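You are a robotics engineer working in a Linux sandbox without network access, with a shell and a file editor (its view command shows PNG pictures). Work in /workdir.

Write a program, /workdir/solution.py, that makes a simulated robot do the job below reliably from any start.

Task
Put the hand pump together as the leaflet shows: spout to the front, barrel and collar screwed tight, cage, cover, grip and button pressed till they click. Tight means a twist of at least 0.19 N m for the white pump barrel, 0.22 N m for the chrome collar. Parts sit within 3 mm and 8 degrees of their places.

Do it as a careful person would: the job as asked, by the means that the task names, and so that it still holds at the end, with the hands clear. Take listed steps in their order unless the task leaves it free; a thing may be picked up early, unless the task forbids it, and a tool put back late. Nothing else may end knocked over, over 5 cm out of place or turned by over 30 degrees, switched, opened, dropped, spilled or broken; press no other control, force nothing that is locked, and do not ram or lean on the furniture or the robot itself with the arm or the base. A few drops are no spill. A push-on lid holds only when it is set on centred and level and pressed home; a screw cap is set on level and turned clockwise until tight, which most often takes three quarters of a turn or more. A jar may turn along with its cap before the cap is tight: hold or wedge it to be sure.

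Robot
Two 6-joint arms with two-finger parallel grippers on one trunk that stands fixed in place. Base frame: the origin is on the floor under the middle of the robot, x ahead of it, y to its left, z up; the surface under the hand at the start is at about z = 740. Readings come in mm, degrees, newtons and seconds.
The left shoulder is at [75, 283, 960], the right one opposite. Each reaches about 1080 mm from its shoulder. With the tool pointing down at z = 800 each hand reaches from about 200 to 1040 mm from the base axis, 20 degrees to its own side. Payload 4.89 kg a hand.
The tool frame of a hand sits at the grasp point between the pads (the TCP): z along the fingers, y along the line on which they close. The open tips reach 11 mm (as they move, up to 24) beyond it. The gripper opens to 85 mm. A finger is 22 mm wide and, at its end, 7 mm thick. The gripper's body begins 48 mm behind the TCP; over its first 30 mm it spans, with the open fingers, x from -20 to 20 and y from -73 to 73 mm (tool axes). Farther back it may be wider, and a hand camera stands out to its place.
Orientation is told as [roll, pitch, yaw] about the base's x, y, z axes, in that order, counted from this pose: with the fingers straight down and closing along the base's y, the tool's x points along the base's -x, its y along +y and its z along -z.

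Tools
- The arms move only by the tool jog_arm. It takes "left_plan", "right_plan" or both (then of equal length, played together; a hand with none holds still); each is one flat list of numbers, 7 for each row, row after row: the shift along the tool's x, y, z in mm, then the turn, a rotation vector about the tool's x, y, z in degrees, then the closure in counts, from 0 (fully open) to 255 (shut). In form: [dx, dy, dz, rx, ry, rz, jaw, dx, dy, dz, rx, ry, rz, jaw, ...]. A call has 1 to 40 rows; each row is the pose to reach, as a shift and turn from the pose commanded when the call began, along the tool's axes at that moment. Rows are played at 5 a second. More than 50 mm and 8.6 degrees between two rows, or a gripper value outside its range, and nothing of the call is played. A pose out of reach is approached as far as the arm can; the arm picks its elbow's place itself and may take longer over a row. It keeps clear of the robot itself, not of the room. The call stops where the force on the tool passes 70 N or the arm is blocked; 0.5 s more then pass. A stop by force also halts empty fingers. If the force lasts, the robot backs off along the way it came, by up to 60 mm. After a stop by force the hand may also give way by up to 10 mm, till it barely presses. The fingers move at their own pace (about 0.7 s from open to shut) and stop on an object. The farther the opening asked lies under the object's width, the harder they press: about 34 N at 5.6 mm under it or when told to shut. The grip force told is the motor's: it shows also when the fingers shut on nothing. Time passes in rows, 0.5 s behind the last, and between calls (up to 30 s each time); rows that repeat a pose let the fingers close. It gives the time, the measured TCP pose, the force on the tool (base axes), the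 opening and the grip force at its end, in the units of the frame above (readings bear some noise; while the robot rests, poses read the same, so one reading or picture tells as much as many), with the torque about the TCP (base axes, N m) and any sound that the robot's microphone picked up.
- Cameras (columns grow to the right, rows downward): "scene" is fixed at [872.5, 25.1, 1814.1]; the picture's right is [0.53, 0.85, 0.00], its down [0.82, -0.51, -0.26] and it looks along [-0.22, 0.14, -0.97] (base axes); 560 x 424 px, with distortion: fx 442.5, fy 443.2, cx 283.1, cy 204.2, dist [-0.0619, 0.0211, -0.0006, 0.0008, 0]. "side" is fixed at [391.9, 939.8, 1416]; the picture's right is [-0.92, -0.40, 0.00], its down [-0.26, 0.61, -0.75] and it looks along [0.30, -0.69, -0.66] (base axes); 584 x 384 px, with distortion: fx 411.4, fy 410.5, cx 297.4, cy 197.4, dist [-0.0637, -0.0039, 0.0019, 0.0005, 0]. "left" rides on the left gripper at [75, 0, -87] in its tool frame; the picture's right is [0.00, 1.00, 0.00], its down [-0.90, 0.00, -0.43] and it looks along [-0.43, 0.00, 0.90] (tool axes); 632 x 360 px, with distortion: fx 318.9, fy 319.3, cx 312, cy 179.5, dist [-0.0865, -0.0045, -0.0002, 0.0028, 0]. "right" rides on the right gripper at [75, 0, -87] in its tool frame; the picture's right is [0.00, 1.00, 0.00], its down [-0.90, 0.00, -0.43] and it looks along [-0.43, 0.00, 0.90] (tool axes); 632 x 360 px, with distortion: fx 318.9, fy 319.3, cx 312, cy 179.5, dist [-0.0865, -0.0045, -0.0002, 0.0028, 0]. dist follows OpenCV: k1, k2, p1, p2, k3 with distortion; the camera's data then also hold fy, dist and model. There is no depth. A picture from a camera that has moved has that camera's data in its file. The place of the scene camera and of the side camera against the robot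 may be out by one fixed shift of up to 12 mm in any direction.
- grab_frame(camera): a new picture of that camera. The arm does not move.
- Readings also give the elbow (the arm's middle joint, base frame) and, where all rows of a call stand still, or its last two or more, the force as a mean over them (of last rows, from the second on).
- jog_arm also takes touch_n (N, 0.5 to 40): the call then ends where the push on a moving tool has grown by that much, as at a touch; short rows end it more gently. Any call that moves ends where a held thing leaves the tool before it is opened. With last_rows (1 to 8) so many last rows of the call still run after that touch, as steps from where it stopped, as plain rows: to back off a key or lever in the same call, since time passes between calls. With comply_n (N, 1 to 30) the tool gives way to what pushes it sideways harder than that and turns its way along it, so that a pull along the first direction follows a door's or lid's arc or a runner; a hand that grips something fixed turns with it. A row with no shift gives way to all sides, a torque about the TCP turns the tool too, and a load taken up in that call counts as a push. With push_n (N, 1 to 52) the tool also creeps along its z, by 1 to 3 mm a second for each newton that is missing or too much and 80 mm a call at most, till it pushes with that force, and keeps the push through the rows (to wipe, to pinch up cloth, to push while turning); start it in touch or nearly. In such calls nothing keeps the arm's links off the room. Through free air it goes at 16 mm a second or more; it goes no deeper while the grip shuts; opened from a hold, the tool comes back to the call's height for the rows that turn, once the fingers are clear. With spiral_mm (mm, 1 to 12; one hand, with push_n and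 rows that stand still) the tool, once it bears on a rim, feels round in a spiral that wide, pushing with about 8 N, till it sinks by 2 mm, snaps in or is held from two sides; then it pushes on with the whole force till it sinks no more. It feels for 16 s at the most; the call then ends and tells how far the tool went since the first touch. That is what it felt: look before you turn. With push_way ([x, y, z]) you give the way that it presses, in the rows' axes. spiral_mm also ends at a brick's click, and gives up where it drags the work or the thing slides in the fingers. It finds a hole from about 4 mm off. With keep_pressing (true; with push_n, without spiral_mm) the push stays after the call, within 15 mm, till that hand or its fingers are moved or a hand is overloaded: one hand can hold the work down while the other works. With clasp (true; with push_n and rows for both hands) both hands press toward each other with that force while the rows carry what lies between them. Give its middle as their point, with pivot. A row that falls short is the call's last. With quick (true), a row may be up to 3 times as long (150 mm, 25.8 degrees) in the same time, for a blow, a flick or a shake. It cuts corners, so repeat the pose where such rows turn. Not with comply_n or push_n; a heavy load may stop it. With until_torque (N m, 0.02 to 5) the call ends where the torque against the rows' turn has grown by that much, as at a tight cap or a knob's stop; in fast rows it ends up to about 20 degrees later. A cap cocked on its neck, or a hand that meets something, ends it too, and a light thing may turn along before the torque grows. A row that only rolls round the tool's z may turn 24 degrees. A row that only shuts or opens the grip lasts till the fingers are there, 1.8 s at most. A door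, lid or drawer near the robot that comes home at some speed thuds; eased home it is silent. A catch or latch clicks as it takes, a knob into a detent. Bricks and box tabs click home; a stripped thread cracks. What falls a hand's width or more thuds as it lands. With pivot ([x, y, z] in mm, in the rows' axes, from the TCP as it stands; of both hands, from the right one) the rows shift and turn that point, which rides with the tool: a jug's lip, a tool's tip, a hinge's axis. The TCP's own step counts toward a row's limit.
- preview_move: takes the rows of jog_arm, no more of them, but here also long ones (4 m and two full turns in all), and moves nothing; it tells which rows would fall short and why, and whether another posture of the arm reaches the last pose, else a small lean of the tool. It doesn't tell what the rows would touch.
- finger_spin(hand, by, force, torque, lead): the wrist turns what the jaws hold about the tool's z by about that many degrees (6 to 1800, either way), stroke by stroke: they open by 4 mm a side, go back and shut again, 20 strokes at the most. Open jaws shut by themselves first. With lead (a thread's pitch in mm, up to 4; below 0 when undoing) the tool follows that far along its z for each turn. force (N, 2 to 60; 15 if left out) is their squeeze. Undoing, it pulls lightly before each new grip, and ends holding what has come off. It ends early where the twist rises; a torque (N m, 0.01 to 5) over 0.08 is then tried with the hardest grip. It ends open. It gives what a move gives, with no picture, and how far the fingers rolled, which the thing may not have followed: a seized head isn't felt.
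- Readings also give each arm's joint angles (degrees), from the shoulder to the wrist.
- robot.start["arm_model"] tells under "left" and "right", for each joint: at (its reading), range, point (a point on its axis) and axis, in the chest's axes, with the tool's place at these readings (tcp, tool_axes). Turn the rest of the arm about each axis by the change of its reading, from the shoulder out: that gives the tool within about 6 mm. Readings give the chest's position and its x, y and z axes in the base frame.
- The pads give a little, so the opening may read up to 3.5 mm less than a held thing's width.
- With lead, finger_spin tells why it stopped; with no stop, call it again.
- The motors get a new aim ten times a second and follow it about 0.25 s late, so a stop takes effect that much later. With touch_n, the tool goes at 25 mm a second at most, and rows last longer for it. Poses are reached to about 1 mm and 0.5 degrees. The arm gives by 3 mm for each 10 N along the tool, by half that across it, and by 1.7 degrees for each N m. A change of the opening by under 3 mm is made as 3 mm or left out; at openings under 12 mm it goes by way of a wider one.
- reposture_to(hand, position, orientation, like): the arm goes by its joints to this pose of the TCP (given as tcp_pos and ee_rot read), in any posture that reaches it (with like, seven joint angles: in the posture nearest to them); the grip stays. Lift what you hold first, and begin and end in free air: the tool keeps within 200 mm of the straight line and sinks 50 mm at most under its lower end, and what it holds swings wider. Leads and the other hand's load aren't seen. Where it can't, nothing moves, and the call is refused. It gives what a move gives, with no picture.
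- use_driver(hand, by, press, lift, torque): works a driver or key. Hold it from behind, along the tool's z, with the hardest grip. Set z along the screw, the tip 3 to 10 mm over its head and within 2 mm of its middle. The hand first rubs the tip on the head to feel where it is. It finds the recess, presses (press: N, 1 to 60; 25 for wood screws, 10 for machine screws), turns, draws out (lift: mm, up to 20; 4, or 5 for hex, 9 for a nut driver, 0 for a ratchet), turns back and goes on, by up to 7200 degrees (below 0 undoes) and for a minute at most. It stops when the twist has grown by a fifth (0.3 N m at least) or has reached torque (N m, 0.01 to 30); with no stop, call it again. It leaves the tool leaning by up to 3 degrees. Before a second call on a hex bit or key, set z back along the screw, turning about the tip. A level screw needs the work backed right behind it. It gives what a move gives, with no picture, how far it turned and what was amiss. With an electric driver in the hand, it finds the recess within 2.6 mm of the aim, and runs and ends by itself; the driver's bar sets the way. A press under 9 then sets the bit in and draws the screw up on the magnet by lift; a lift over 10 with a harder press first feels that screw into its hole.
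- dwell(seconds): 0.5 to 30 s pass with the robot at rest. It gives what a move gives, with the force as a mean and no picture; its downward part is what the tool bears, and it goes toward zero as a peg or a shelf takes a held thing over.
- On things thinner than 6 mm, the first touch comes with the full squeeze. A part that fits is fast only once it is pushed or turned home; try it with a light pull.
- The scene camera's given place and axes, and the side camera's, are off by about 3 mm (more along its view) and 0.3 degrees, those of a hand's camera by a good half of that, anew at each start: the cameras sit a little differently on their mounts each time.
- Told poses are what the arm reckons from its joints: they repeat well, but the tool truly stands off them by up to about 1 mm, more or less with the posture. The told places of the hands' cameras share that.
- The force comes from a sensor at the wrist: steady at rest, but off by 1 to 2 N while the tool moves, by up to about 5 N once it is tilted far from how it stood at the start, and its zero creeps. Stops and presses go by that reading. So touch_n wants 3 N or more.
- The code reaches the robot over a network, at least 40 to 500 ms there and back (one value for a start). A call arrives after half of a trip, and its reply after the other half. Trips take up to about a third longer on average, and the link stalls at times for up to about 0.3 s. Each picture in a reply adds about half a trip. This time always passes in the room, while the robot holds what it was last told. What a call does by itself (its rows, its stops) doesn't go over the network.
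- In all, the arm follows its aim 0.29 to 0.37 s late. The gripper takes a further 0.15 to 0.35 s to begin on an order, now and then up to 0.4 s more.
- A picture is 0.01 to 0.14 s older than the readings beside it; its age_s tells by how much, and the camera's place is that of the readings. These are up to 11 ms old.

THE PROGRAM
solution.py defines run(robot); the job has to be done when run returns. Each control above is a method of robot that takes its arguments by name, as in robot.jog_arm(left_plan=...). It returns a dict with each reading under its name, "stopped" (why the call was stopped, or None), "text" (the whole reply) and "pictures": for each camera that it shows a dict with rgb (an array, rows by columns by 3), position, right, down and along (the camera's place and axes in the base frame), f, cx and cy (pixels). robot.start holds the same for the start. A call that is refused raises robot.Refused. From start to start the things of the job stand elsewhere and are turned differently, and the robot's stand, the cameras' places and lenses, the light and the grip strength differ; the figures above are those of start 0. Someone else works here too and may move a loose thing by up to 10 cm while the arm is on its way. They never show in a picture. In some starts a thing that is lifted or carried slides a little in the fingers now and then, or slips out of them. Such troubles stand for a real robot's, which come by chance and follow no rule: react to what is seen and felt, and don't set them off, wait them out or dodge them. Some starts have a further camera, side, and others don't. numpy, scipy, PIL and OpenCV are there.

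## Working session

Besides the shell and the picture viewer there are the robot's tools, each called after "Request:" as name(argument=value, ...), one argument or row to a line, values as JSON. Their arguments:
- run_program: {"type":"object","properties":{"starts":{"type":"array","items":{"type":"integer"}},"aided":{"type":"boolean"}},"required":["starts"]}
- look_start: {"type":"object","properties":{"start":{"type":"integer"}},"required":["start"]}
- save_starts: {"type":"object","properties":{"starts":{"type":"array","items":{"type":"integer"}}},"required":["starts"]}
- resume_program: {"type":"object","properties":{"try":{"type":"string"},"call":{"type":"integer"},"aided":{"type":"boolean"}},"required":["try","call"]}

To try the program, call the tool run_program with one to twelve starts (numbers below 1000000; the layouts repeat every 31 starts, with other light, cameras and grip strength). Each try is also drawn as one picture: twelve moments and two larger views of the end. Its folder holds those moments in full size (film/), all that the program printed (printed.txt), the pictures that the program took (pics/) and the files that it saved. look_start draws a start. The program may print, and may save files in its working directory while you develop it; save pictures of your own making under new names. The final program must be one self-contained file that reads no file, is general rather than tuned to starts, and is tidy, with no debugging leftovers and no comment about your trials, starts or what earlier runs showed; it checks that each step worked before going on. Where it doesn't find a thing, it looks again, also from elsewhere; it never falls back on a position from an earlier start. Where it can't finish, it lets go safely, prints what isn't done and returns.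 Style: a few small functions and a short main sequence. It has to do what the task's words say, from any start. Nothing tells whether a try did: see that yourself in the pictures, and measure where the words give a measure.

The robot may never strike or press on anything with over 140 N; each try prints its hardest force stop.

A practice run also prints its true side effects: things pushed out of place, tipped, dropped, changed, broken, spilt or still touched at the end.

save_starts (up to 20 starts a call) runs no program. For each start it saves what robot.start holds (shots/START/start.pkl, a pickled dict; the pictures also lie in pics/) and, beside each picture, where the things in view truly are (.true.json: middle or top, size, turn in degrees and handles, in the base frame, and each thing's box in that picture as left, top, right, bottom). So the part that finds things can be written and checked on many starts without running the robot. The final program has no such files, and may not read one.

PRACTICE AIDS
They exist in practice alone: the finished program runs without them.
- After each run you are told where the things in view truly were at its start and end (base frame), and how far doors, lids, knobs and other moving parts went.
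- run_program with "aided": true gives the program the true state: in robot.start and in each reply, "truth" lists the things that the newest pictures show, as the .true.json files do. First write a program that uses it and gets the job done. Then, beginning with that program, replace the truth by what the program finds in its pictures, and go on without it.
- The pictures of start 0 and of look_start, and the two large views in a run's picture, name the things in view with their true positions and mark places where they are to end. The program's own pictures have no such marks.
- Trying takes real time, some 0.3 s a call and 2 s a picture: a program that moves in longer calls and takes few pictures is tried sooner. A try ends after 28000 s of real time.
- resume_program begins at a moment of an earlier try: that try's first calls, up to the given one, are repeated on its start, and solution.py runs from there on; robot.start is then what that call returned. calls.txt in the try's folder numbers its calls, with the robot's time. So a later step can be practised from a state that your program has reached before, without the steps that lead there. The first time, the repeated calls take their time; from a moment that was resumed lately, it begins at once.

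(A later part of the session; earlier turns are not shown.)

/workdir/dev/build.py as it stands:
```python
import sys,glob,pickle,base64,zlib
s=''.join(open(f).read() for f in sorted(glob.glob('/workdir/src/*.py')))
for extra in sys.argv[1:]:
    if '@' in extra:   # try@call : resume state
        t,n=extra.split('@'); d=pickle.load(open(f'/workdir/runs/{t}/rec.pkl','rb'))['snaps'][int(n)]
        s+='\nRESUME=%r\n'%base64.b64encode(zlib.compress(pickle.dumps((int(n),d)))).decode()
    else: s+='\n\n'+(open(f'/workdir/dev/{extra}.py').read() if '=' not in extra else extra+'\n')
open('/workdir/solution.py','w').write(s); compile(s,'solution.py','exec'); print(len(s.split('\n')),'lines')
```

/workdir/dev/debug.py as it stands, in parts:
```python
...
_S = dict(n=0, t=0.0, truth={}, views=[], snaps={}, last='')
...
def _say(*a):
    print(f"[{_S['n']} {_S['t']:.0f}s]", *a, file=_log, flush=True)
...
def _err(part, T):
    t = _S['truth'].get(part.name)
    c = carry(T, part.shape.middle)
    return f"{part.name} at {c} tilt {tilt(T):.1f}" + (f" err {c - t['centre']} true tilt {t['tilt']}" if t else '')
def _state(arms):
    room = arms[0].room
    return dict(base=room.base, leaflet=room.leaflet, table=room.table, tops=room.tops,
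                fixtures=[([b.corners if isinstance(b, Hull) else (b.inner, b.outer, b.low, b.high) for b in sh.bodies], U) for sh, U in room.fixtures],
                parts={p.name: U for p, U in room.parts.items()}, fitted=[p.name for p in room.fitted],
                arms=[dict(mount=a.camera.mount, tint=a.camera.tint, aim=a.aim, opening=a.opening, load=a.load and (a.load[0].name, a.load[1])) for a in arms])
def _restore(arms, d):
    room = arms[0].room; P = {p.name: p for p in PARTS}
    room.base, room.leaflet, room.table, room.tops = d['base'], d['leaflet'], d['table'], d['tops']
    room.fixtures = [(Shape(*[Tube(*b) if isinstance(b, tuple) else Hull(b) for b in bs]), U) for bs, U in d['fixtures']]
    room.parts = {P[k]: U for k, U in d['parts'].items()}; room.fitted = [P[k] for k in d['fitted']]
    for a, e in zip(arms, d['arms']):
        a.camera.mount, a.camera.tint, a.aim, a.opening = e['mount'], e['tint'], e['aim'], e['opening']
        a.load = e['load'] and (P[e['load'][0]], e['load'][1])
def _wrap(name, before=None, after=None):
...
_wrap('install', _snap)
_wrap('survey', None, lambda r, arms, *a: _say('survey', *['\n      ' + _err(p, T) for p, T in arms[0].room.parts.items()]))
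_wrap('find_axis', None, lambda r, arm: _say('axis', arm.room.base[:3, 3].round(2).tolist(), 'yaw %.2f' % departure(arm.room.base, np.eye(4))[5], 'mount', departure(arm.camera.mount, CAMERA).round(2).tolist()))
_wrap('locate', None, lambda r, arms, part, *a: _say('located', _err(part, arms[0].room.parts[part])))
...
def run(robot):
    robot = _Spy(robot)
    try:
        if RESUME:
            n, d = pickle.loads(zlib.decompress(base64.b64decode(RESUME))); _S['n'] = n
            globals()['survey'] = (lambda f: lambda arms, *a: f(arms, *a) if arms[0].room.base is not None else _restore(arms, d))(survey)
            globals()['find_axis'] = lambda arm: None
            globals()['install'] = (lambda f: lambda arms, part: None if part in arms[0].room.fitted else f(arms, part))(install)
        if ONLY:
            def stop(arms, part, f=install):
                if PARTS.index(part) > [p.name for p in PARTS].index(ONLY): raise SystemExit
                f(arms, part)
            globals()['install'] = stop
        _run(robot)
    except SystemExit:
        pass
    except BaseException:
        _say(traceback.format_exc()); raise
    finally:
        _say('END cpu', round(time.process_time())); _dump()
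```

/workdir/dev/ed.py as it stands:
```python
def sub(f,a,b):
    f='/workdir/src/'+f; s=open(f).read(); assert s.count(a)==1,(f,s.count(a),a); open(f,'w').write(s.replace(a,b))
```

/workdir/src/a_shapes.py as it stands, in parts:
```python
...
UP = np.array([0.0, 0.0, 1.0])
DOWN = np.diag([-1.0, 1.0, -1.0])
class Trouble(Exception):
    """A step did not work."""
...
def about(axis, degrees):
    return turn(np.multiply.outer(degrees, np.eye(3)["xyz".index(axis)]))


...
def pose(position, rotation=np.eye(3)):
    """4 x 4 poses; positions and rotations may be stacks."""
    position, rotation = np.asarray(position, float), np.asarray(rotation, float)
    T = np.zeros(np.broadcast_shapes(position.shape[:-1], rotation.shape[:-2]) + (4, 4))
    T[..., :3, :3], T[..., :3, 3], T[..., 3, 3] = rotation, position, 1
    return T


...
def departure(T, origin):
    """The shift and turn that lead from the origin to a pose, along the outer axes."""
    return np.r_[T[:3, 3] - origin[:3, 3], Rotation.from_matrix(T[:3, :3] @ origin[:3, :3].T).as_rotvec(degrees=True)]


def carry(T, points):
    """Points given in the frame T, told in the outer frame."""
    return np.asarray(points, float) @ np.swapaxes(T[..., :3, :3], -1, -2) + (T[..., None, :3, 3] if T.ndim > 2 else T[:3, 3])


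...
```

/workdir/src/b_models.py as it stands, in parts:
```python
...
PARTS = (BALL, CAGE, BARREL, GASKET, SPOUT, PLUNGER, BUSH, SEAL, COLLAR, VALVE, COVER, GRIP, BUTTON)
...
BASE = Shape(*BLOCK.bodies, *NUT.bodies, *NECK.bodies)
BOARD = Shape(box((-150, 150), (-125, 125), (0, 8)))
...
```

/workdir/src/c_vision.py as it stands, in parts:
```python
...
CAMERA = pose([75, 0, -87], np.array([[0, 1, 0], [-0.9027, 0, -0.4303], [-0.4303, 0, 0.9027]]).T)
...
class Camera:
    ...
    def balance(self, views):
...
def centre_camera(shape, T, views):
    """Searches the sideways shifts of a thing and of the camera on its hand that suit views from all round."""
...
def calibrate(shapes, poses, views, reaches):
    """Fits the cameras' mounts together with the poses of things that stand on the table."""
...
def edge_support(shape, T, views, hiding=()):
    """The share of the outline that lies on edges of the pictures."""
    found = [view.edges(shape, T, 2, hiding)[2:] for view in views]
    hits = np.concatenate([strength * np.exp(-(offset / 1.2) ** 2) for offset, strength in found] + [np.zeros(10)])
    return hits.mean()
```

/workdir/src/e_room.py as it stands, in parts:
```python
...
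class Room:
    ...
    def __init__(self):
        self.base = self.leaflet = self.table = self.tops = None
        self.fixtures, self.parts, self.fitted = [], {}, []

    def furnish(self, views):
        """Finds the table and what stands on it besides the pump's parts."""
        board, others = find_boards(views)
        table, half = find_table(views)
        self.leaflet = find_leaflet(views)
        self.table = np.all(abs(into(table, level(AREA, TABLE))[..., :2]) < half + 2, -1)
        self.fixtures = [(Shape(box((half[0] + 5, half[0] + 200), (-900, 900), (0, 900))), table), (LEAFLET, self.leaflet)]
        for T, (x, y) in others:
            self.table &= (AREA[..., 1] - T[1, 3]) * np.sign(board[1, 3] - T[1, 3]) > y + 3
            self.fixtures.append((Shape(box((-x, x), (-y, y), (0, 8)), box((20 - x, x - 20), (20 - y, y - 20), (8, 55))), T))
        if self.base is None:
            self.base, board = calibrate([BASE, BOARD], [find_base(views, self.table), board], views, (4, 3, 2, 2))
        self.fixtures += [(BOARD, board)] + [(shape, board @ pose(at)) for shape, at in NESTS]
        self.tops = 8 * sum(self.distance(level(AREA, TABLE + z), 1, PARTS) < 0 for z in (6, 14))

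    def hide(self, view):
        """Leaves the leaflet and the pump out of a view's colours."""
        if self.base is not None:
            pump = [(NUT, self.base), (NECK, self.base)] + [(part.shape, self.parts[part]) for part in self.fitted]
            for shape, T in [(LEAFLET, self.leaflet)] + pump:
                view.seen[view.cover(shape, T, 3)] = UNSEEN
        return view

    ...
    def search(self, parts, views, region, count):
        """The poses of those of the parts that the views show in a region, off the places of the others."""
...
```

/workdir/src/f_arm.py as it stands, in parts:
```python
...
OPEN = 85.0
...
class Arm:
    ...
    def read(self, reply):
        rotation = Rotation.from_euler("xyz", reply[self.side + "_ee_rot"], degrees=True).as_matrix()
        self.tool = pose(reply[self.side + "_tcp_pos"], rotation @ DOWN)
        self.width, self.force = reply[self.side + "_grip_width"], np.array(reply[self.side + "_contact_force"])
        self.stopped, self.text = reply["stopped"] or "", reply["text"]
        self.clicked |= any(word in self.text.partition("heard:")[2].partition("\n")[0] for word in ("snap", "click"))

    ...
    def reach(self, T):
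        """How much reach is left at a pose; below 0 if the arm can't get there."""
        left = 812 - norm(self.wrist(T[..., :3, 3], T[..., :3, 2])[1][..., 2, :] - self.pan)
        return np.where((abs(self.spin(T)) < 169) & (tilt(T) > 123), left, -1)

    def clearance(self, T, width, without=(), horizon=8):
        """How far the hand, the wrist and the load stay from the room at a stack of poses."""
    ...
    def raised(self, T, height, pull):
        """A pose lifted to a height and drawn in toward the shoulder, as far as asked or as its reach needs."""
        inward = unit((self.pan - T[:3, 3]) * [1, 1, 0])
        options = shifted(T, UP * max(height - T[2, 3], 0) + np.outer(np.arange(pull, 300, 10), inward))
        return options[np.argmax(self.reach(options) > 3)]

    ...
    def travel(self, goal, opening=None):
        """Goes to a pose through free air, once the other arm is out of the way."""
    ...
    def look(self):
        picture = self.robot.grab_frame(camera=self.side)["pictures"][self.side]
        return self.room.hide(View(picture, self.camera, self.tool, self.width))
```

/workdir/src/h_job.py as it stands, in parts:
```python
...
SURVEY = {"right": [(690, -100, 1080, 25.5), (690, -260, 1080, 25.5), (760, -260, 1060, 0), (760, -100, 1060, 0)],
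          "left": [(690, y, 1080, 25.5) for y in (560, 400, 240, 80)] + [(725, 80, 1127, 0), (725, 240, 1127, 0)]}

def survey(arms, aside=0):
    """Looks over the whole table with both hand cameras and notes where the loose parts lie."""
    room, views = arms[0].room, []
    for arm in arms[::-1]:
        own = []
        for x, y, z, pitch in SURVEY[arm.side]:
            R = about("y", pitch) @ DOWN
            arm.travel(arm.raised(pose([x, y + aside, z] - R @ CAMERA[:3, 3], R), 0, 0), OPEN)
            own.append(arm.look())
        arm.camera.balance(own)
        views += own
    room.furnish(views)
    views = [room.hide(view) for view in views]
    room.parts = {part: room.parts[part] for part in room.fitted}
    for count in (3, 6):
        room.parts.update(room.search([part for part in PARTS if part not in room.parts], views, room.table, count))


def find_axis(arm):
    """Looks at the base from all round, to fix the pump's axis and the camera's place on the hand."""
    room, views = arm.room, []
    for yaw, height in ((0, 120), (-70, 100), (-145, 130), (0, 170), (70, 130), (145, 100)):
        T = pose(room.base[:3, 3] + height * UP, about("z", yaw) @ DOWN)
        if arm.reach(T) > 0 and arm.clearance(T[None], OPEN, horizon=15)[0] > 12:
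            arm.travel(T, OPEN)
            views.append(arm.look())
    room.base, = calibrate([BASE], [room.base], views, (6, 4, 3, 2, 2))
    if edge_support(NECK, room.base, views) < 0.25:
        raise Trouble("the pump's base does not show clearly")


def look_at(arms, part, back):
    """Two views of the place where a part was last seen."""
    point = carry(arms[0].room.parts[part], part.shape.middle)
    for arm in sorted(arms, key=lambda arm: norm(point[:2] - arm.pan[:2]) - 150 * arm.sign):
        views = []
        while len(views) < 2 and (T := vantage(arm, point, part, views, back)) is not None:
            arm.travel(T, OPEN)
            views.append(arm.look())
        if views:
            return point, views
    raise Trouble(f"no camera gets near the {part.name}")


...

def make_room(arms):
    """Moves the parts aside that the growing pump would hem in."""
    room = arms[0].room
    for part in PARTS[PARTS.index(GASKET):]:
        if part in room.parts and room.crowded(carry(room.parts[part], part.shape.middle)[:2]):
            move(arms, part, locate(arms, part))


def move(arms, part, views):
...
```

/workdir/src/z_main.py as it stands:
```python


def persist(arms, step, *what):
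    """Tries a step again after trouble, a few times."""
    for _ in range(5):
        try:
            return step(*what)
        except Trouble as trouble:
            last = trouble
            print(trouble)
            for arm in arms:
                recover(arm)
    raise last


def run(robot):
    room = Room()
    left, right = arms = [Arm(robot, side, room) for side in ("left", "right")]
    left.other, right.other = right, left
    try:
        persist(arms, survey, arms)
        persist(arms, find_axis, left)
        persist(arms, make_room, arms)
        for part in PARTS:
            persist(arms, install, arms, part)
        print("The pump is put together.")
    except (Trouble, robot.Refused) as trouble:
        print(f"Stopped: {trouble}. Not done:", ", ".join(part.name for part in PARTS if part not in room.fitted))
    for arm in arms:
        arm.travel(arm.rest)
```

```bash
cd /workdir && python3 - <<'EOF'
exec(open('/workdir/dev/ed.py').read())
s=open('src/h_job.py').read()
a=s.index('def survey('); b=s.index('def look_at')
s=s[:a]+'''def survey(arms, aside=0):
    """Looks over the whole table with both hand cameras and notes what stands where."""
    views = []
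    for arm in arms[::-1]:
        own = []
        for x, y, z, pitch in SURVEY[arm.side]:
            R = about("y", pitch) @ DOWN
            arm.travel(arm.raised(pose([x, y + aside, z] - R @ CAMERA[:3, 3], R), 0, 0), OPEN)
            own.append(arm.look())
        arm.camera.balance(own)
        views += own
    arms[0].room.study(views)
    return views


def sight_in(arm, shape, T, point):
    """Looks at a point of a thing from all round, which fixes both the thing's pose and the camera's place on the hand."""
    views = []
    for yaw, height in ((0, 75), (-70, 55), (-145, 85), (0, 125), (70, 85), (145, 55)):
        tools = pose(carry(T, point) + np.outer(height + np.arange(0, 80, 10), UP), about("z", yaw) @ DOWN)
        usable = (arm.reach(tools) > 0) & (arm.clearance(tools, OPEN, horizon=15) > 12)
        if usable.any():
            arm.travel(tools[usable.argmax()], OPEN)
            views.append(arm.look())
    if len(views) > 2:
        T, = calibrate([shape], [centre_camera(shape, T, views)], views, (4, 3, 2, 2, 2))
    if len(views) < 3 or edge_support(shape, T, views) < 0.3:
        raise Trouble(f"the {arm.side} camera can't be sighted in")
    return T


def get_bearings(arms):
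    """Finds everything, and fixes the cameras' places and the pump's axis."""
    (left, right), room = arms, arms[0].room
    views = survey(arms)
    room.base = sight_in(left, BASE, room.base, 45 * UP)
    sight_in(right, BOARD, room.board, BOARD.corners.min(0) + 20 * UP)
    room.study(views)


'''+s[b:]
open('src/h_job.py','w').write(s)
sub('z_main.py','''        persist(arms, survey, arms)
        persist(arms, find_axis, left)
''','''        persist(arms, get_bearings, arms)
''')
sub('e_room.py','self.base = self.leaflet =','self.base = self.board = self.leaflet =')
sub('e_room.py','''        self.fixtures += [(BOARD, board)]''','''        self.board = board
        self.fixtures += [(BOARD, board)]''')
sub('e_room.py','''    def hide(self, view):''','''    def study(self, views):
        """Notes what stands where, from views of the whole table."""
        self.furnish(views)
        views = [self.hide(view) for view in views]
        self.parts = {part: self.parts[part] for part in self.fitted}
        for count in (3, 6):
            self.parts.update(self.search([part for part in PARTS if part not in self.parts], views, self.table, count))

    def hide(self, view):''')
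s=open('dev/debug.py').read()
s=s.replace("_wrap('survey', None, lambda r, arms, *a: _say('survey', *['\\n      ' + _err(p, T) for p, T in arms[0].room.parts.items()]))",
 "_wrap('survey', None, lambda r, arms, *a: _say('survey found', len(arms[0].room.parts)))\n_wrap('get_bearings', None, lambda r, arms, *a: (_say('bearings', *['\\n      ' + _err(p, T) for p, T in arms[0].room.parts.items()]), _S['snaps'].update({_S['n']: _state(arms)})))")
a=s.index("_wrap('find_axis'"); b=s.index("\n",a)
s=s[:a]+"_wrap('sight_in', None, lambda r, arm, *a: _say('axis', arm.side, r[:3, 3].round(2).tolist(), 'yaw %.2f' % departure(r, np.eye(4))[5], 'mount', departure(arm.camera.mount, CAMERA).round(2).tolist()))"+s[b:]
s=s.replace("""            globals()['survey'] = (lambda f: lambda arms, *a: f(arms, *a) if arms[0].room.base is not None else _restore(arms, d))(survey)
            globals()['find_axis'] = lambda arm: None
""","""            globals()['get_bearings'] = lambda arms: _restore(arms, d)
            if d['fitted']: globals()['make_room'] = lambda arms: None
""")
open('dev/debug.py','w').write(s)
open('dev/t_look.py','w').write('''
def make_room(arms):
    for part in PARTS:
        if part in arms[0].room.parts:
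            _say('LOOK', part.name); look_at(arms, part, 70)
            for v in _S['views'][-2:]: v['target'] = part.name
    raise SystemExit
''')
EOF
python3 dev/build.py debug t_look
```

```text
1550 lines
```

Request:
run_program(
  starts=[8,9,13,14,20,29,4],
  aided=true,
)

```text
start 8: the program ran to its end; ended at 203 s after 100 calls; force stops 0; side effects: none; picture: runs/024_start8/film.png
truly, at the start (base frame, mm): blue valve ball middle [562.0, 364.0, 748.0], turned 91.0 degrees; black gasket middle [603.0, 150.0, 742.0], turned -16.0 degrees; chrome spout middle [723.0, 587.0, 758.0], turned -176.0 degrees; green outlet valve middle [920.0, 67.0, 749.0], turned -168.0 degrees; orange plunger middle [578.0, 67.0, 789.0], turned 22.0 degrees; grey guide bush middle [880.0, 187.0, 748.0], turned -36.0 degrees; red rod seal middle [934.0, 20.0, 742.0], turned -71.0 degrees; yellow ball cage middle [639.0, -5.0, 759.0], turned -90.0 degrees; white pump barrel middle [702.0, 359.0, 767.0], turned -151.0 degrees; chrome valve cover middle [713.0, -156.0, 751.0], turned -166.0 degrees; chrome collar middle [774.0, 70.0, 765.0], turned -90.0 degrees; black ribbed grip middle [671.0, 445.0, 750.0], turned -86.0 degrees; grey grip button middle [779.0, -10.0, 763.0], turned -90.0 degrees; small draining board middle [744.0, -5.0, 750.0], turned -90.0 degrees; hand pump leaflet middle [889.0, 489.0, 873.0], turned -91.0 degrees
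truly, at the end (base frame, mm): blue valve ball middle [562.0, 364.0, 748.0], turned 91.0 degrees; black gasket middle [603.0, 150.0, 742.0], turned -16.0 degrees; chrome spout middle [723.0, 587.0, 758.0], turned -176.0 degrees; green outlet valve middle [920.0, 67.0, 749.0], turned -168.0 degrees; orange plunger middle [578.0, 67.0, 789.0], turned 22.0 degrees; grey guide bush middle [880.0, 187.0, 748.0], turned -36.0 degrees; red rod seal middle [934.0, 20.0, 742.0], turned -71.0 degrees; yellow ball cage middle [639.0, -5.0, 759.0], turned -90.0 degrees; white pump barrel middle [702.0, 359.0, 767.0], turned -151.0 degrees; chrome valve cover middle [713.0, -156.0, 751.0], turned -166.0 degrees; chrome collar middle [774.0, 70.0, 765.0], turned -90.0 degrees; black ribbed grip middle [671.0, 445.0, 750.0], turned -86.0 degrees; grey grip button middle [779.0, -10.0, 763.0], turned -90.0 degrees; small draining board middle [744.0, -5.0, 750.0], turned -90.0 degrees

start 9: the program ran to its end; ended at 218 s after 101 calls; force stops 0; side effects: none; picture: runs/024_start9/film.png
truly, at the start (base frame, mm): blue valve ball middle [621.0, 207.0, 748.0], turned -108.0 degrees; black gasket middle [986.0, -140.0, 742.0], turned 33.0 degrees; chrome spout middle [729.0, 502.0, 758.0], turned -86.0 degrees; green outlet valve middle [700.0, -204.0, 749.0], turned -90.0 degrees; orange plunger middle [721.0, 151.0, 750.0], turned 22.0 degrees; grey guide bush middle [627.0, -53.0, 748.0], turned 20.0 degrees; red rod seal middle [835.0, -98.0, 750.0], turned 90.0 degrees; yellow ball cage middle [718.0, -29.0, 759.0], turned 7.0 degrees; white pump barrel middle [698.0, 236.0, 785.0], turned -115.0 degrees; chrome valve cover middle [754.0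, -198.0, 752.0], turned 175.0 degrees; chrome collar middle [833.0, 26.0, 765.0], turned -91.0 degrees; black ribbed grip middle [756.0, 374.0, 750.0], turned -102.0 degrees; grey grip button middle [822.0, -49.0, 763.0], turned -31.0 degrees; small draining board middle [801.0, -48.0, 750.0], turned -91.0 degrees
truly, at the end (base frame, mm): blue valve ball middle [621.0, 207.0, 748.0], turned -108.0 degrees; black gasket middle [986.0, -140.0, 742.0], turned 33.0 degrees; chrome spout middle [729.0, 502.0, 758.0], turned -86.0 degrees; green outlet valve middle [700.0, -204.0, 749.0], turned -90.0 degrees; orange plunger middle [721.0, 151.0, 750.0], turned 22.0 degrees; grey guide bush middle [627.0, -53.0, 748.0], turned 20.0 degrees; red rod seal middle [835.0, -98.0, 750.0], turned 90.0 degrees; yellow ball cage middle [718.0, -29.0, 759.0], turned 7.0 degrees; white pump barrel middle [698.0, 236.0, 785.0], turned -115.0 degrees; chrome valve cover middle [754.0, -198.0, 752.0], turned 175.0 degrees; chrome collar middle [833.0, 26.0, 765.0], turned -91.0 degrees; black ribbed grip middle [756.0, 374.0, 750.0], turned -102.0 degrees; grey grip button middle [822.0, -49.0, 763.0], turned -31.0 degrees; small draining board middle [801.0, -48.0, 750.0], turned -91.0 degrees

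start 13: the program ran to its end; ended at 278 s after 123 calls; force stops 0; side effects: none; picture: runs/024_start13/film.png
truly, at the start (base frame, mm): blue valve ball middle [606.0, 240.0, 748.0], turned 56.0 degrees; black gasket middle [962.0, -133.0, 742.0], turned 116.0 degrees; chrome spout middle [715.0, 514.0, 758.0], turned -48.0 degrees; green outlet valve middle [1007.0, 36.0, 749.0], turned 173.0 degrees; orange plunger middle [956.0, 161.0, 789.0], turned 160.0 degrees; grey guide bush middle [832.0, -141.0, 756.0], turned -36.0 degrees; red rod seal middle [624.0, 157.0, 742.0], turned 145.0 degrees; yellow ball cage middle [672.0, -34.0, 759.0], turned -88.0 degrees; white pump barrel middle [706.0, 272.0, 785.0], turned -67.0 degrees; chrome valve cover middle [738.0, -181.0, 752.0], turned -178.0 degrees; chrome collar middle [803.0, 47.0, 765.0], turned -88.0 degrees; black ribbed grip middle [719.0, 360.0, 750.0], turned -146.0 degrees; grey grip button middle [812.0, -33.0, 763.0], turned -88.0 degrees; small draining board middle [777.0, -29.0, 750.0], turned -88.0 degrees
truly, at the end (base frame, mm): blue valve ball middle [606.0, 240.0, 748.0], turned 56.0 degrees; black gasket middle [962.0, -133.0, 742.0], turned 116.0 degrees; chrome spout middle [639.0, 532.0, 758.0], turned -35.0 degrees; green outlet valve middle [1007.0, 36.0, 749.0], turned 173.0 degrees; orange plunger middle [971.0, 127.0, 789.0], turned 176.0 degrees; grey guide bush middle [832.0, -141.0, 756.0], turned -36.0 degrees; red rod seal middle [620.0, 153.0, 742.0], turned 128.0 degrees; yellow ball cage middle [672.0, -34.0, 759.0], turned -88.0 degrees; white pump barrel middle [680.0, 131.0, 766.0], turned 139.0 degrees; chrome valve cover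 middle [738.0, -181.0, 752.0], turned -178.0 degrees; chrome collar middle [803.0, 47.0, 765.0], turned -88.0 degrees; black ribbed grip middle [715.0, 367.0, 752.0], turned -145.0 degrees; grey grip button middle [812.0, -33.0, 763.0], turned -88.0 degrees; small draining board middle [777.0, -29.0, 750.0], turned -88.0 degrees; hand pump leaflet middle [847.0, 411.0, 882.0], turned -47.0 degrees
the left arm did not get where it should: 
the left arm did not get where it should:

start 14: the program ran to its end; ended at 204 s after 96 calls; force stops 0; side effects: none; picture: runs/024_start14/film.png
truly, at the start (base frame, mm): blue valve ball middle [713.0, 216.0, 748.0], turned 96.0 degrees; black gasket middle [868.0, -74.0, 750.0], turned 15.0 degrees; chrome spout middle [790.0, 589.0, 758.0], turned 85.0 degrees; green outlet valve middle [673.0, 131.0, 749.0], turned 54.0 degrees; orange plunger middle [1046.0, 129.0, 789.0], turned -133.0 degrees; grey guide bush middle [934.0, 20.0, 756.0], turned 16.0 degrees; red rod seal middle [1007.0, 262.0, 742.0], turned -40.0 degrees; yellow ball cage middle [739.0, 45.0, 759.0], turned -90.0 degrees; white pump barrel middle [813.0, 481.0, 767.0], turned -146.0 degrees; chrome valve cover middle [801.0, -93.0, 755.0], turned 94.0 degrees; chrome collar middle [874.0, 120.0, 765.0], turned -90.0 degrees; black ribbed grip middle [713.0, 450.0, 750.0], turned -105.0 degrees; grey grip button middle [879.0, 40.0, 763.0], turned -90.0 degrees
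truly, at the end (base frame, mm): blue valve ball middle [713.0, 216.0, 748.0], turned 96.0 degrees; black gasket middle [868.0, -74.0, 750.0], turned 15.0 degrees; chrome spout middle [790.0, 589.0, 758.0], turned 85.0 degrees; green outlet valve middle [673.0, 131.0, 749.0], turned 54.0 degrees; orange plunger middle [1046.0, 129.0, 789.0], turned -133.0 degrees; grey guide bush middle [934.0, 20.0, 756.0], turned 16.0 degrees; red rod seal middle [1007.0, 262.0, 742.0], turned -40.0 degrees; yellow ball cage middle [739.0, 45.0, 759.0], turned -90.0 degrees; white pump barrel middle [819.0, 473.0, 767.0], turned -81.0 degrees; chrome valve cover middle [801.0, -93.0, 755.0], turned 94.0 degrees; chrome collar middle [874.0, 120.0, 765.0], turned -90.0 degrees; black ribbed grip middle [713.0, 450.0, 750.0], turned -105.0 degrees; grey grip button middle [879.0, 40.0, 763.0], turned -90.0 degrees; small draining board middle [844.0, 45.0, 750.0], turned -90.0 degrees; stove leaflet middle [883.0, 140.0, 493.0], turned -90.0 degrees

start 20: the program ran to its end; ended at 277 s after 132 calls; force stops 0; side effects: none; picture: runs/024_start20/film.png
truly, at the start (base frame, mm): blue valve ball middle [565.0, 11.0, 748.0], turned -116.0 degrees; black gasket middle [840.0, 252.0, 742.0], turned 166.0 degrees; chrome spout middle [667.0, 640.0, 758.0], turned -102.0 degrees; green outlet valve middle [578.0, 73.0, 749.0], turned -64.0 degrees; orange plunger middle [657.0, -105.0, 789.0], turned 170.0 degrees; grey guide bush middle [901.0, 49.0, 753.0], turned -19.0 degrees; red rod seal middle [665.0, 214.0, 742.0], turned 25.0 degrees; yellow ball cage middle [639.0, 45.0, 759.0], turned -90.0 degrees; white pump barrel middle [677.0, 429.0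, 785.0], turned -81.0 degrees; chrome valve cover middle [730.0, -101.0, 752.0], turned 1.0 degrees; chrome collar middle [774.0, 120.0, 765.0], turned -90.0 degrees; black ribbed grip middle [633.0, 520.0, 750.0], turned 76.0 degrees; grey grip button middle [779.0, 40.0, 763.0], turned -90.0 degrees; hand pump leaflet middle [887.0, 521.0, 873.0], turned -88.0 degrees; small draining board middle [744.0, 45.0, 750.0], turned -90.0 degrees
truly, at the end (base frame, mm): blue valve ball middle [565.0, 11.0, 748.0], turned -116.0 degrees; black gasket middle [839.0, 254.0, 742.0], turned 167.0 degrees; chrome spout middle [647.0, 634.0, 758.0], turned -112.0 degrees; green outlet valve middle [578.0, 73.0, 749.0], turned -64.0 degrees; orange plunger middle [657.0, -105.0, 789.0], turned 170.0 degrees; grey guide bush middle [901.0, 49.0, 753.0], turned -19.0 degrees; red rod seal middle [665.0, 214.0, 742.0], turned 25.0 degrees; yellow ball cage middle [639.0, 45.0, 759.0], turned -90.0 degrees; white pump barrel middle [677.0, 429.0, 785.0], turned -81.0 degrees; chrome valve cover middle [730.0, -101.0, 752.0], turned 1.0 degrees; chrome collar middle [774.0, 120.0, 765.0], turned -90.0 degrees; black ribbed grip middle [633.0, 520.0, 750.0], turned 76.0 degrees; grey grip button middle [779.0, 40.0, 763.0], turned -90.0 degrees; small draining board middle [744.0, 45.0, 750.0], turned -90.0 degrees; stove leaflet middle [783.0, 140.0, 493.0], turned -90.0 degrees
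the left arm did not get where it should: 
the left arm did not get where it should: 
the left arm did not get where it should: 
the left arm did not get where it should:

start 29: the program ran to its end; ended at 332 s after 130 calls; force stops 1, the hardest at 73 N; side effects: none; picture: runs/024_start29/film.png
truly, at the start (base frame, mm): blue valve ball middle [673.0, 143.0, 748.0], turned -21.0 degrees; black gasket middle [973.0, -175.0, 747.0], turned 102.0 degrees; chrome spout middle [760.0, 413.0, 758.0], turned -95.0 degrees; green outlet valve middle [964.0, 19.0, 757.0], turned -122.0 degrees; orange plunger middle [940.0, -70.0, 797.0], turned -72.0 degrees; grey guide bush middle [909.0, 109.0, 748.0], turned -159.0 degrees; red rod seal middle [733.0, -217.0, 747.0], turned 71.0 degrees; yellow ball cage middle [706.0, -81.0, 759.0], turned -93.0 degrees; white pump barrel middle [780.0, 249.0, 767.0], turned 140.0 degrees; chrome valve cover middle [780.0, -141.0, 759.0], turned -156.0 degrees; chrome collar middle [862.0, -31.0, 765.0], turned -108.0 degrees; black ribbed grip middle [654.0, 311.0, 750.0], turned 109.0 degrees; grey grip button middle [867.0, -97.0, 761.0], turned -151.0 degrees; small draining board middle [810.0, -87.0, 750.0], turned -93.0 degrees
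truly, at the end (base frame, mm): blue valve ball middle [673.0, 143.0, 748.0], turned -21.0 degrees; black gasket middle [973.0, -175.0, 747.0], turned 102.0 degrees; chrome spout middle [760.0, 413.0, 758.0], turned -95.0 degrees; green outlet valve middle [964.0, 19.0, 757.0], turned -122.0 degrees; orange plunger middle [940.0, -70.0, 797.0], turned -72.0 degrees; grey guide bush middle [909.0, 109.0, 748.0], turned -159.0 degrees; red rod seal middle [733.0, -217.0, 747.0], turned 71.0 degrees; yellow ball cage middle [706.0, -81.0, 759.0], turned -93.0 degrees; white pump barrel middle [773.0, 241.0, 767.0], turned -155.0 degrees; chrome valve cover middle [780.0, -141.0, 759.0], turned -156.0 degrees; chrome collar middle [862.0, -31.0, 765.0], turned -108.0 degrees; black ribbed grip middle [654.0, 311.0, 750.0], turned 109.0 degrees; grey grip button middle [867.0, -97.0, 761.0], turned -151.0 degrees; small draining board middle [810.0, -87.0, 750.0], turned -93.0 degrees; stove leaflet middle [833.0, -10.0, 493.0], turned -90.0 degrees
the left arm did not get where it should: stopped in row 12 (left hand): the force on the tool passed its limit at 73 N (the readings are from after the stop); the commanded pose is now the measured one

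start 4: the program crashed; ended at 309 s after 142 calls; force stops 2, the hardest at 70 N; side effects: none; picture: runs/024_start4/film.png
truly, at the start (base frame, mm): blue valve ball middle [964.0, -41.0, 748.0], turned 155.0 degrees; black gasket middle [873.0, 120.0, 758.0], turned -115.0 degrees; chrome spout middle [792.0, 621.0, 758.0], turned -14.0 degrees; green outlet valve middle [714.0, 216.0, 749.0], turned -88.0 degrees; orange plunger middle [907.0, 206.0, 789.0], turned -163.0 degrees; grey guide bush middle [982.0, 135.0, 748.0], turned -98.0 degrees; red rod seal middle [874.0, 2.0, 750.0], turned 136.0 degrees; yellow ball cage middle [664.0, 25.0, 759.0], turned -88.0 degrees; white pump barrel middle [764.0, 434.0, 767.0], turned 93.0 degrees; chrome valve cover middle [737.0, -53.0, 759.0], turned -88.0 degrees; chrome collar middle [796.0, 105.0, 765.0], turned -88.0 degrees; black ribbed grip middle [656.0, 432.0, 750.0], turned -89.0 degrees; grey grip button middle [805.0, 42.0, 761.0], turned 22.0 degrees; small draining board middle [769.0, 29.0, 750.0], turned -88.0 degrees; hand pump leaflet middle [947.0, 467.0, 873.0], turned -90.0 degrees
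truly, at the end (base frame, mm): blue valve ball middle [953.0, -177.0, 744.0], turned 156.0 degrees; black gasket middle [895.0, -193.0, 759.0], turned -149.0 degrees; chrome spout middle [724.0, 612.0, 758.0], turned -11.0 degrees; green outlet valve middle [714.0, 216.0, 749.0], turned -88.0 degrees; orange plunger middle [959.0, -349.0, 789.0], turned -98.0 degrees; grey guide bush middle [1029.0, -361.0, 748.0], turned 138.0 degrees; red rod seal middle [810.0, -246.0, 750.0], turned 91.0 degrees; yellow ball cage middle [679.0, -80.0, 759.0], turned -134.0 degrees; white pump barrel middle [678.0, 405.0, 767.0], turned 177.0 degrees; chrome valve cover middle [675.0, -186.0, 759.0], turned -134.0 degrees; chrome collar middle [810.0, -120.0, 765.0], turned -130.0 degrees; black ribbed grip middle [637.0, 436.0, 750.0], turned -104.0 degrees; grey grip button middle [797.0, -160.0, 755.0], turned -23.0 degrees
the left arm did not get where it should: 
the left arm did not get where it should: 
the left arm did not get where it should: stopped in row 15 (left hand): the force on the tool passed its limit at 70 N (the readings are from after the stop); the commanded pose is now the measured one
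the left arm did not get where it should: stopped in row 15 (left hand): the force on the tool passed its limit at 70 N (the readings are from after the stop); the commanded pose is now the measured one
the left arm did not get where it should: 
Stopped: the left arm did not get where it should: . Not done: ball, cage, barrel, gasket, spout, plunger, bush, seal, collar, valve, cover, grip, button
Traceback (most recent call last):
  File "solution.py", line 1534, in run
    _run(robot)
    ~~~~^^^^^^^
  File "solution.py", line 1430, in run
    arm.travel(arm.rest)
    ~~~~~~~~~~^^^^^^^^^^
  File "solution.py", line 984, in travel
    raise Trouble(f"the {self.side} arm did not get where it should: {self.stopped}")
<run_path>.Trouble: the left arm did not get where it should:
```

```bash
cd /workdir; for s in 13 20 29 4; do echo "--- $s"; grep -B4 -m1 -A3 TROUBLE runs/024_start$s/log.txt | cut -c1-330; done; grep -h axis runs/024_start*/log.txt | cut -c1-150
```

```text
--- 13
--- 20
--- 29
--- 4
[34 68s] axis left [793.99, 179.86, 740.0] yaw -0.03 mount [-1.32, 0.64, -0.73, 0.07, -0.02, -0.01]
[47 97s] axis right [776.46, -29.56, 740.0] yaw 2.40 mount [-1.54, -1.87, -0.48, -0.07, -0.12, 0.02]
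[34 64s] axis left [843.94, 279.85, 740.0] yaw -0.00 mount [0.49, 0.83, -1.09, 0.1, 0.06, -0.01]
[47 92s] axis right [844.32, 45.55, 740.0] yaw 0.01 mount [-0.12, -0.42, -0.51, -0.03, 0.1, 0.01]
[34 63s] axis left [742.99, 280.65, 739.99] yaw -0.19 mount [0.55, 0.72, -2.21, -0.06, 0.23, -0.01]
[47 95s] axis right [744.65, 45.33, 740.0] yaw -0.15 mount [-1.2, -0.88, 0.03, 0.03, -0.05, 0.01]
[34 78s] axis left [793.74, 130.0, 739.99] yaw -0.04 mount [2.57, 0.33, -3.69, -0.15, 0.25, -0.01]
[47 111s] axis right [810.4, -86.54, 740.01] yaw -3.05 mount [-0.9, 0.76, 1.98, 0.13, 0.02, -0.01]
[34 64s] axis left [793.92, 229.47, 740.0] yaw -0.13 mount [1.65, -0.98, -1.84, -0.18, 0.21, 0.01]
[47 93s] axis right [769.43, 29.18, 739.99] yaw 2.15 mount [0.64, -1.06, -2.73, -0.13, -0.01, 0.01]
[34 61s] axis left [743.81, 230.19, 739.99] yaw -0.13 mount [-0.54, 1.02, -4.14, -0.09, 0.12, -0.01]
[47 89s] axis right [744.18, -4.19, 739.99] yaw -0.17 mount [1.28, 0.17, -2.36, -0.2, -0.06, -0.0]
[34 66s] axis left [793.89, 179.77, 739.99] yaw -0.20 mount [0.24, -0.15, -2.03, -0.1, 0.14, 0.01]
[47 96s] axis right [801.86, -47.31, 739.99] yaw -1.01 mount [-0.83, 1.17, -2.37, -0.14, -0.08, -0.02]
```

View /workdir/runs/024_start13/film.png

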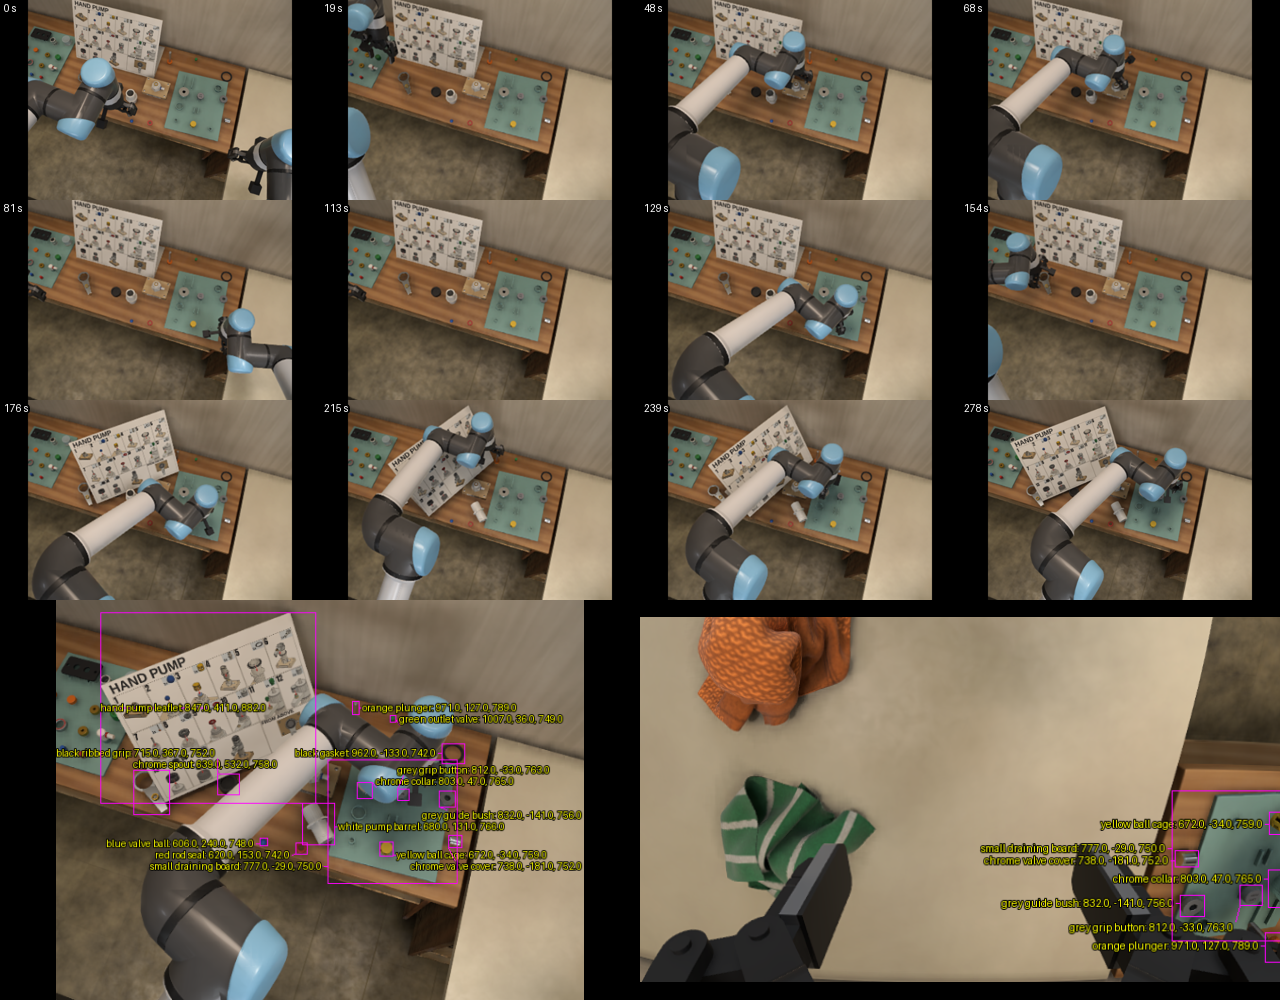

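```bash
cd /workdir; sed -n '/LOOK spout/,$p' runs/024_start13/log.txt | head -12 | cut -c1-420; echo; sed -n '/LOOK spout/,$p' runs/024_start20/log.txt | head -9 | cut -c1-420; echo;  grep -B3 -m1 'passed its' runs/024_start29/log.txt | cut -c1-420; echo; sed -n '/LOOK barrel/,$p' runs/024_start4/log.txt | head -14 | cut -c1-420
```

```text
[64 144s] LOOK spout
[65 150s]      . jog l 23  [714.3 513.9 827.1] [   0.1    0.  -179.9] F [ 0.2 -0.6 -0.1] w 85.2 0.1 
[67 154s]      . jog l 14  [714.3 513.7 827.3] [ 0.  -0.1 90. ] F [-0.2 -0.6 -0.1] w 85.2 0.1 
[68 154s] LOOK plunger
[69 159s]      . jog l 17  [935.6 157.1 882.9] [-11.9  -3.6  60.6] F [-27.3  -8.7  41.5] w 83.5 0.1 
[69 159s] recover left
[69 159s] recover right
[69 159s] LOOK ball
[70 162s]      . jog l 13  [610.7 247.9 794.9] [ 0.4  0.8 59.6] F [ 0.2 -0.7 -0.1] w 85.2 0.1 
[70 162s] recover left
[70 162s] recover right
[70 162s] LOOK ball

[96 203s] LOOK spout
[97 208s]      . jog l 18  [665.6 639.  821.2] [-0.1 -0.1 30. ] F [-0.3  0.   0.3] w 85.2 0.0 
[99 212s]      . jog l 14  [665.5 638.9 821.3] [  0.1  -0.3 120.1] F [-0.4  0.2  0.1] w 85.2 0.1 
[100 212s] LOOK plunger
[101 217s]      . jog l 24  [ 656.7 -104.   861.1] [-0.1  0.2 60.2] F [-0.2  0.2  0.6] w 85.2 0.1 
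[103 221s]      . jog l 14  [ 656.9 -104.2  860.5] [ -0.1   0.  -30. ] F [-0.2 -0.3  0.1] w 85.2 0.0 
[104 221s] LOOK bush
[105 225s]      . jog l 14  [888.3  55.  817.5] [ -1.7 -11.8 -15. ] F [ 0.4  0.  -0.4] w 85.2 0.1 
[107 229s]      . jog l 14  [888.1  54.9 817.7] [  12.1   -1.7 -105.1] F [ 0.4 -0.3 -0.6] w 85.2 0.2 

[73 195s]      . jog l 4  [913.4 -56.9 862.6] [-24.1  -0.4  59.9] F [ 0.   0.3 -0.2] w 85.3 0.0 
[74 195s] LOOK bush
[75 199s]      . jog l 11  [907.4 108.8 818.4] [ 0.   0.  60.2] F [0.2 0.5 0.2] w 85.3 0.0 
[77 203s]      . jog l 14  [906.1 107.2 831.4] [  1.5  -1.6 -13.1] F [ 0.4 -0.7  0.7] w 85.3 0.2 stopped in row 12 (left hand): the force on the tool passed its limit at 73 N (the readings are from after the

[57 129s] LOOK barrel
[58 133s]      . jog l 17  [762.8 433.2 836.4] [-0.2 -0.1 -0.1] F [ 0.1 -0.2 -0.1] w 85.0 0.1 
[60 137s]      . jog l 14  [763.3 433.5 836.6] [-0.2 -0.2 90. ] F [-0.3  0.1 -0.1] w 85.0 0.2 
[61 137s] LOOK gasket
[62 141s]      . jog l 15  [872.4 117.9 826.2] [-0.1 -0.2 60.3] F [ 0.1 -0.4 -0.3] w 85.0 0.0 
[64 145s]      . jog l 12  [872.3 117.9 826.7] [  0.1   0.  -15. ] F [-0.1 -0.1 -0.3] w 85.0 0.1 
[65 145s] LOOK spout
[66 150s]      . jog l 20  [793.  621.  826.4] [ 0.1  0.1 30.1] F [-0.1 -0.2 -0.3] w 85.0 0.2 
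[68 153s]      . jog l 14  [793.  621.  826.7] [  0.    0.1 -60.1] F [ 0.   0.  -0.1] w 85.0 0.0 
[69 153s] LOOK plunger
[70 158s]      . jog l 17  [906.1 199.  879.6] [  3.7   0.3 -90.4] F [-12.8  -5.   29.3] w 84.6 0.2 
[70 158s] recover left
[70 158s] recover right
[70 158s] LOOK ball
```

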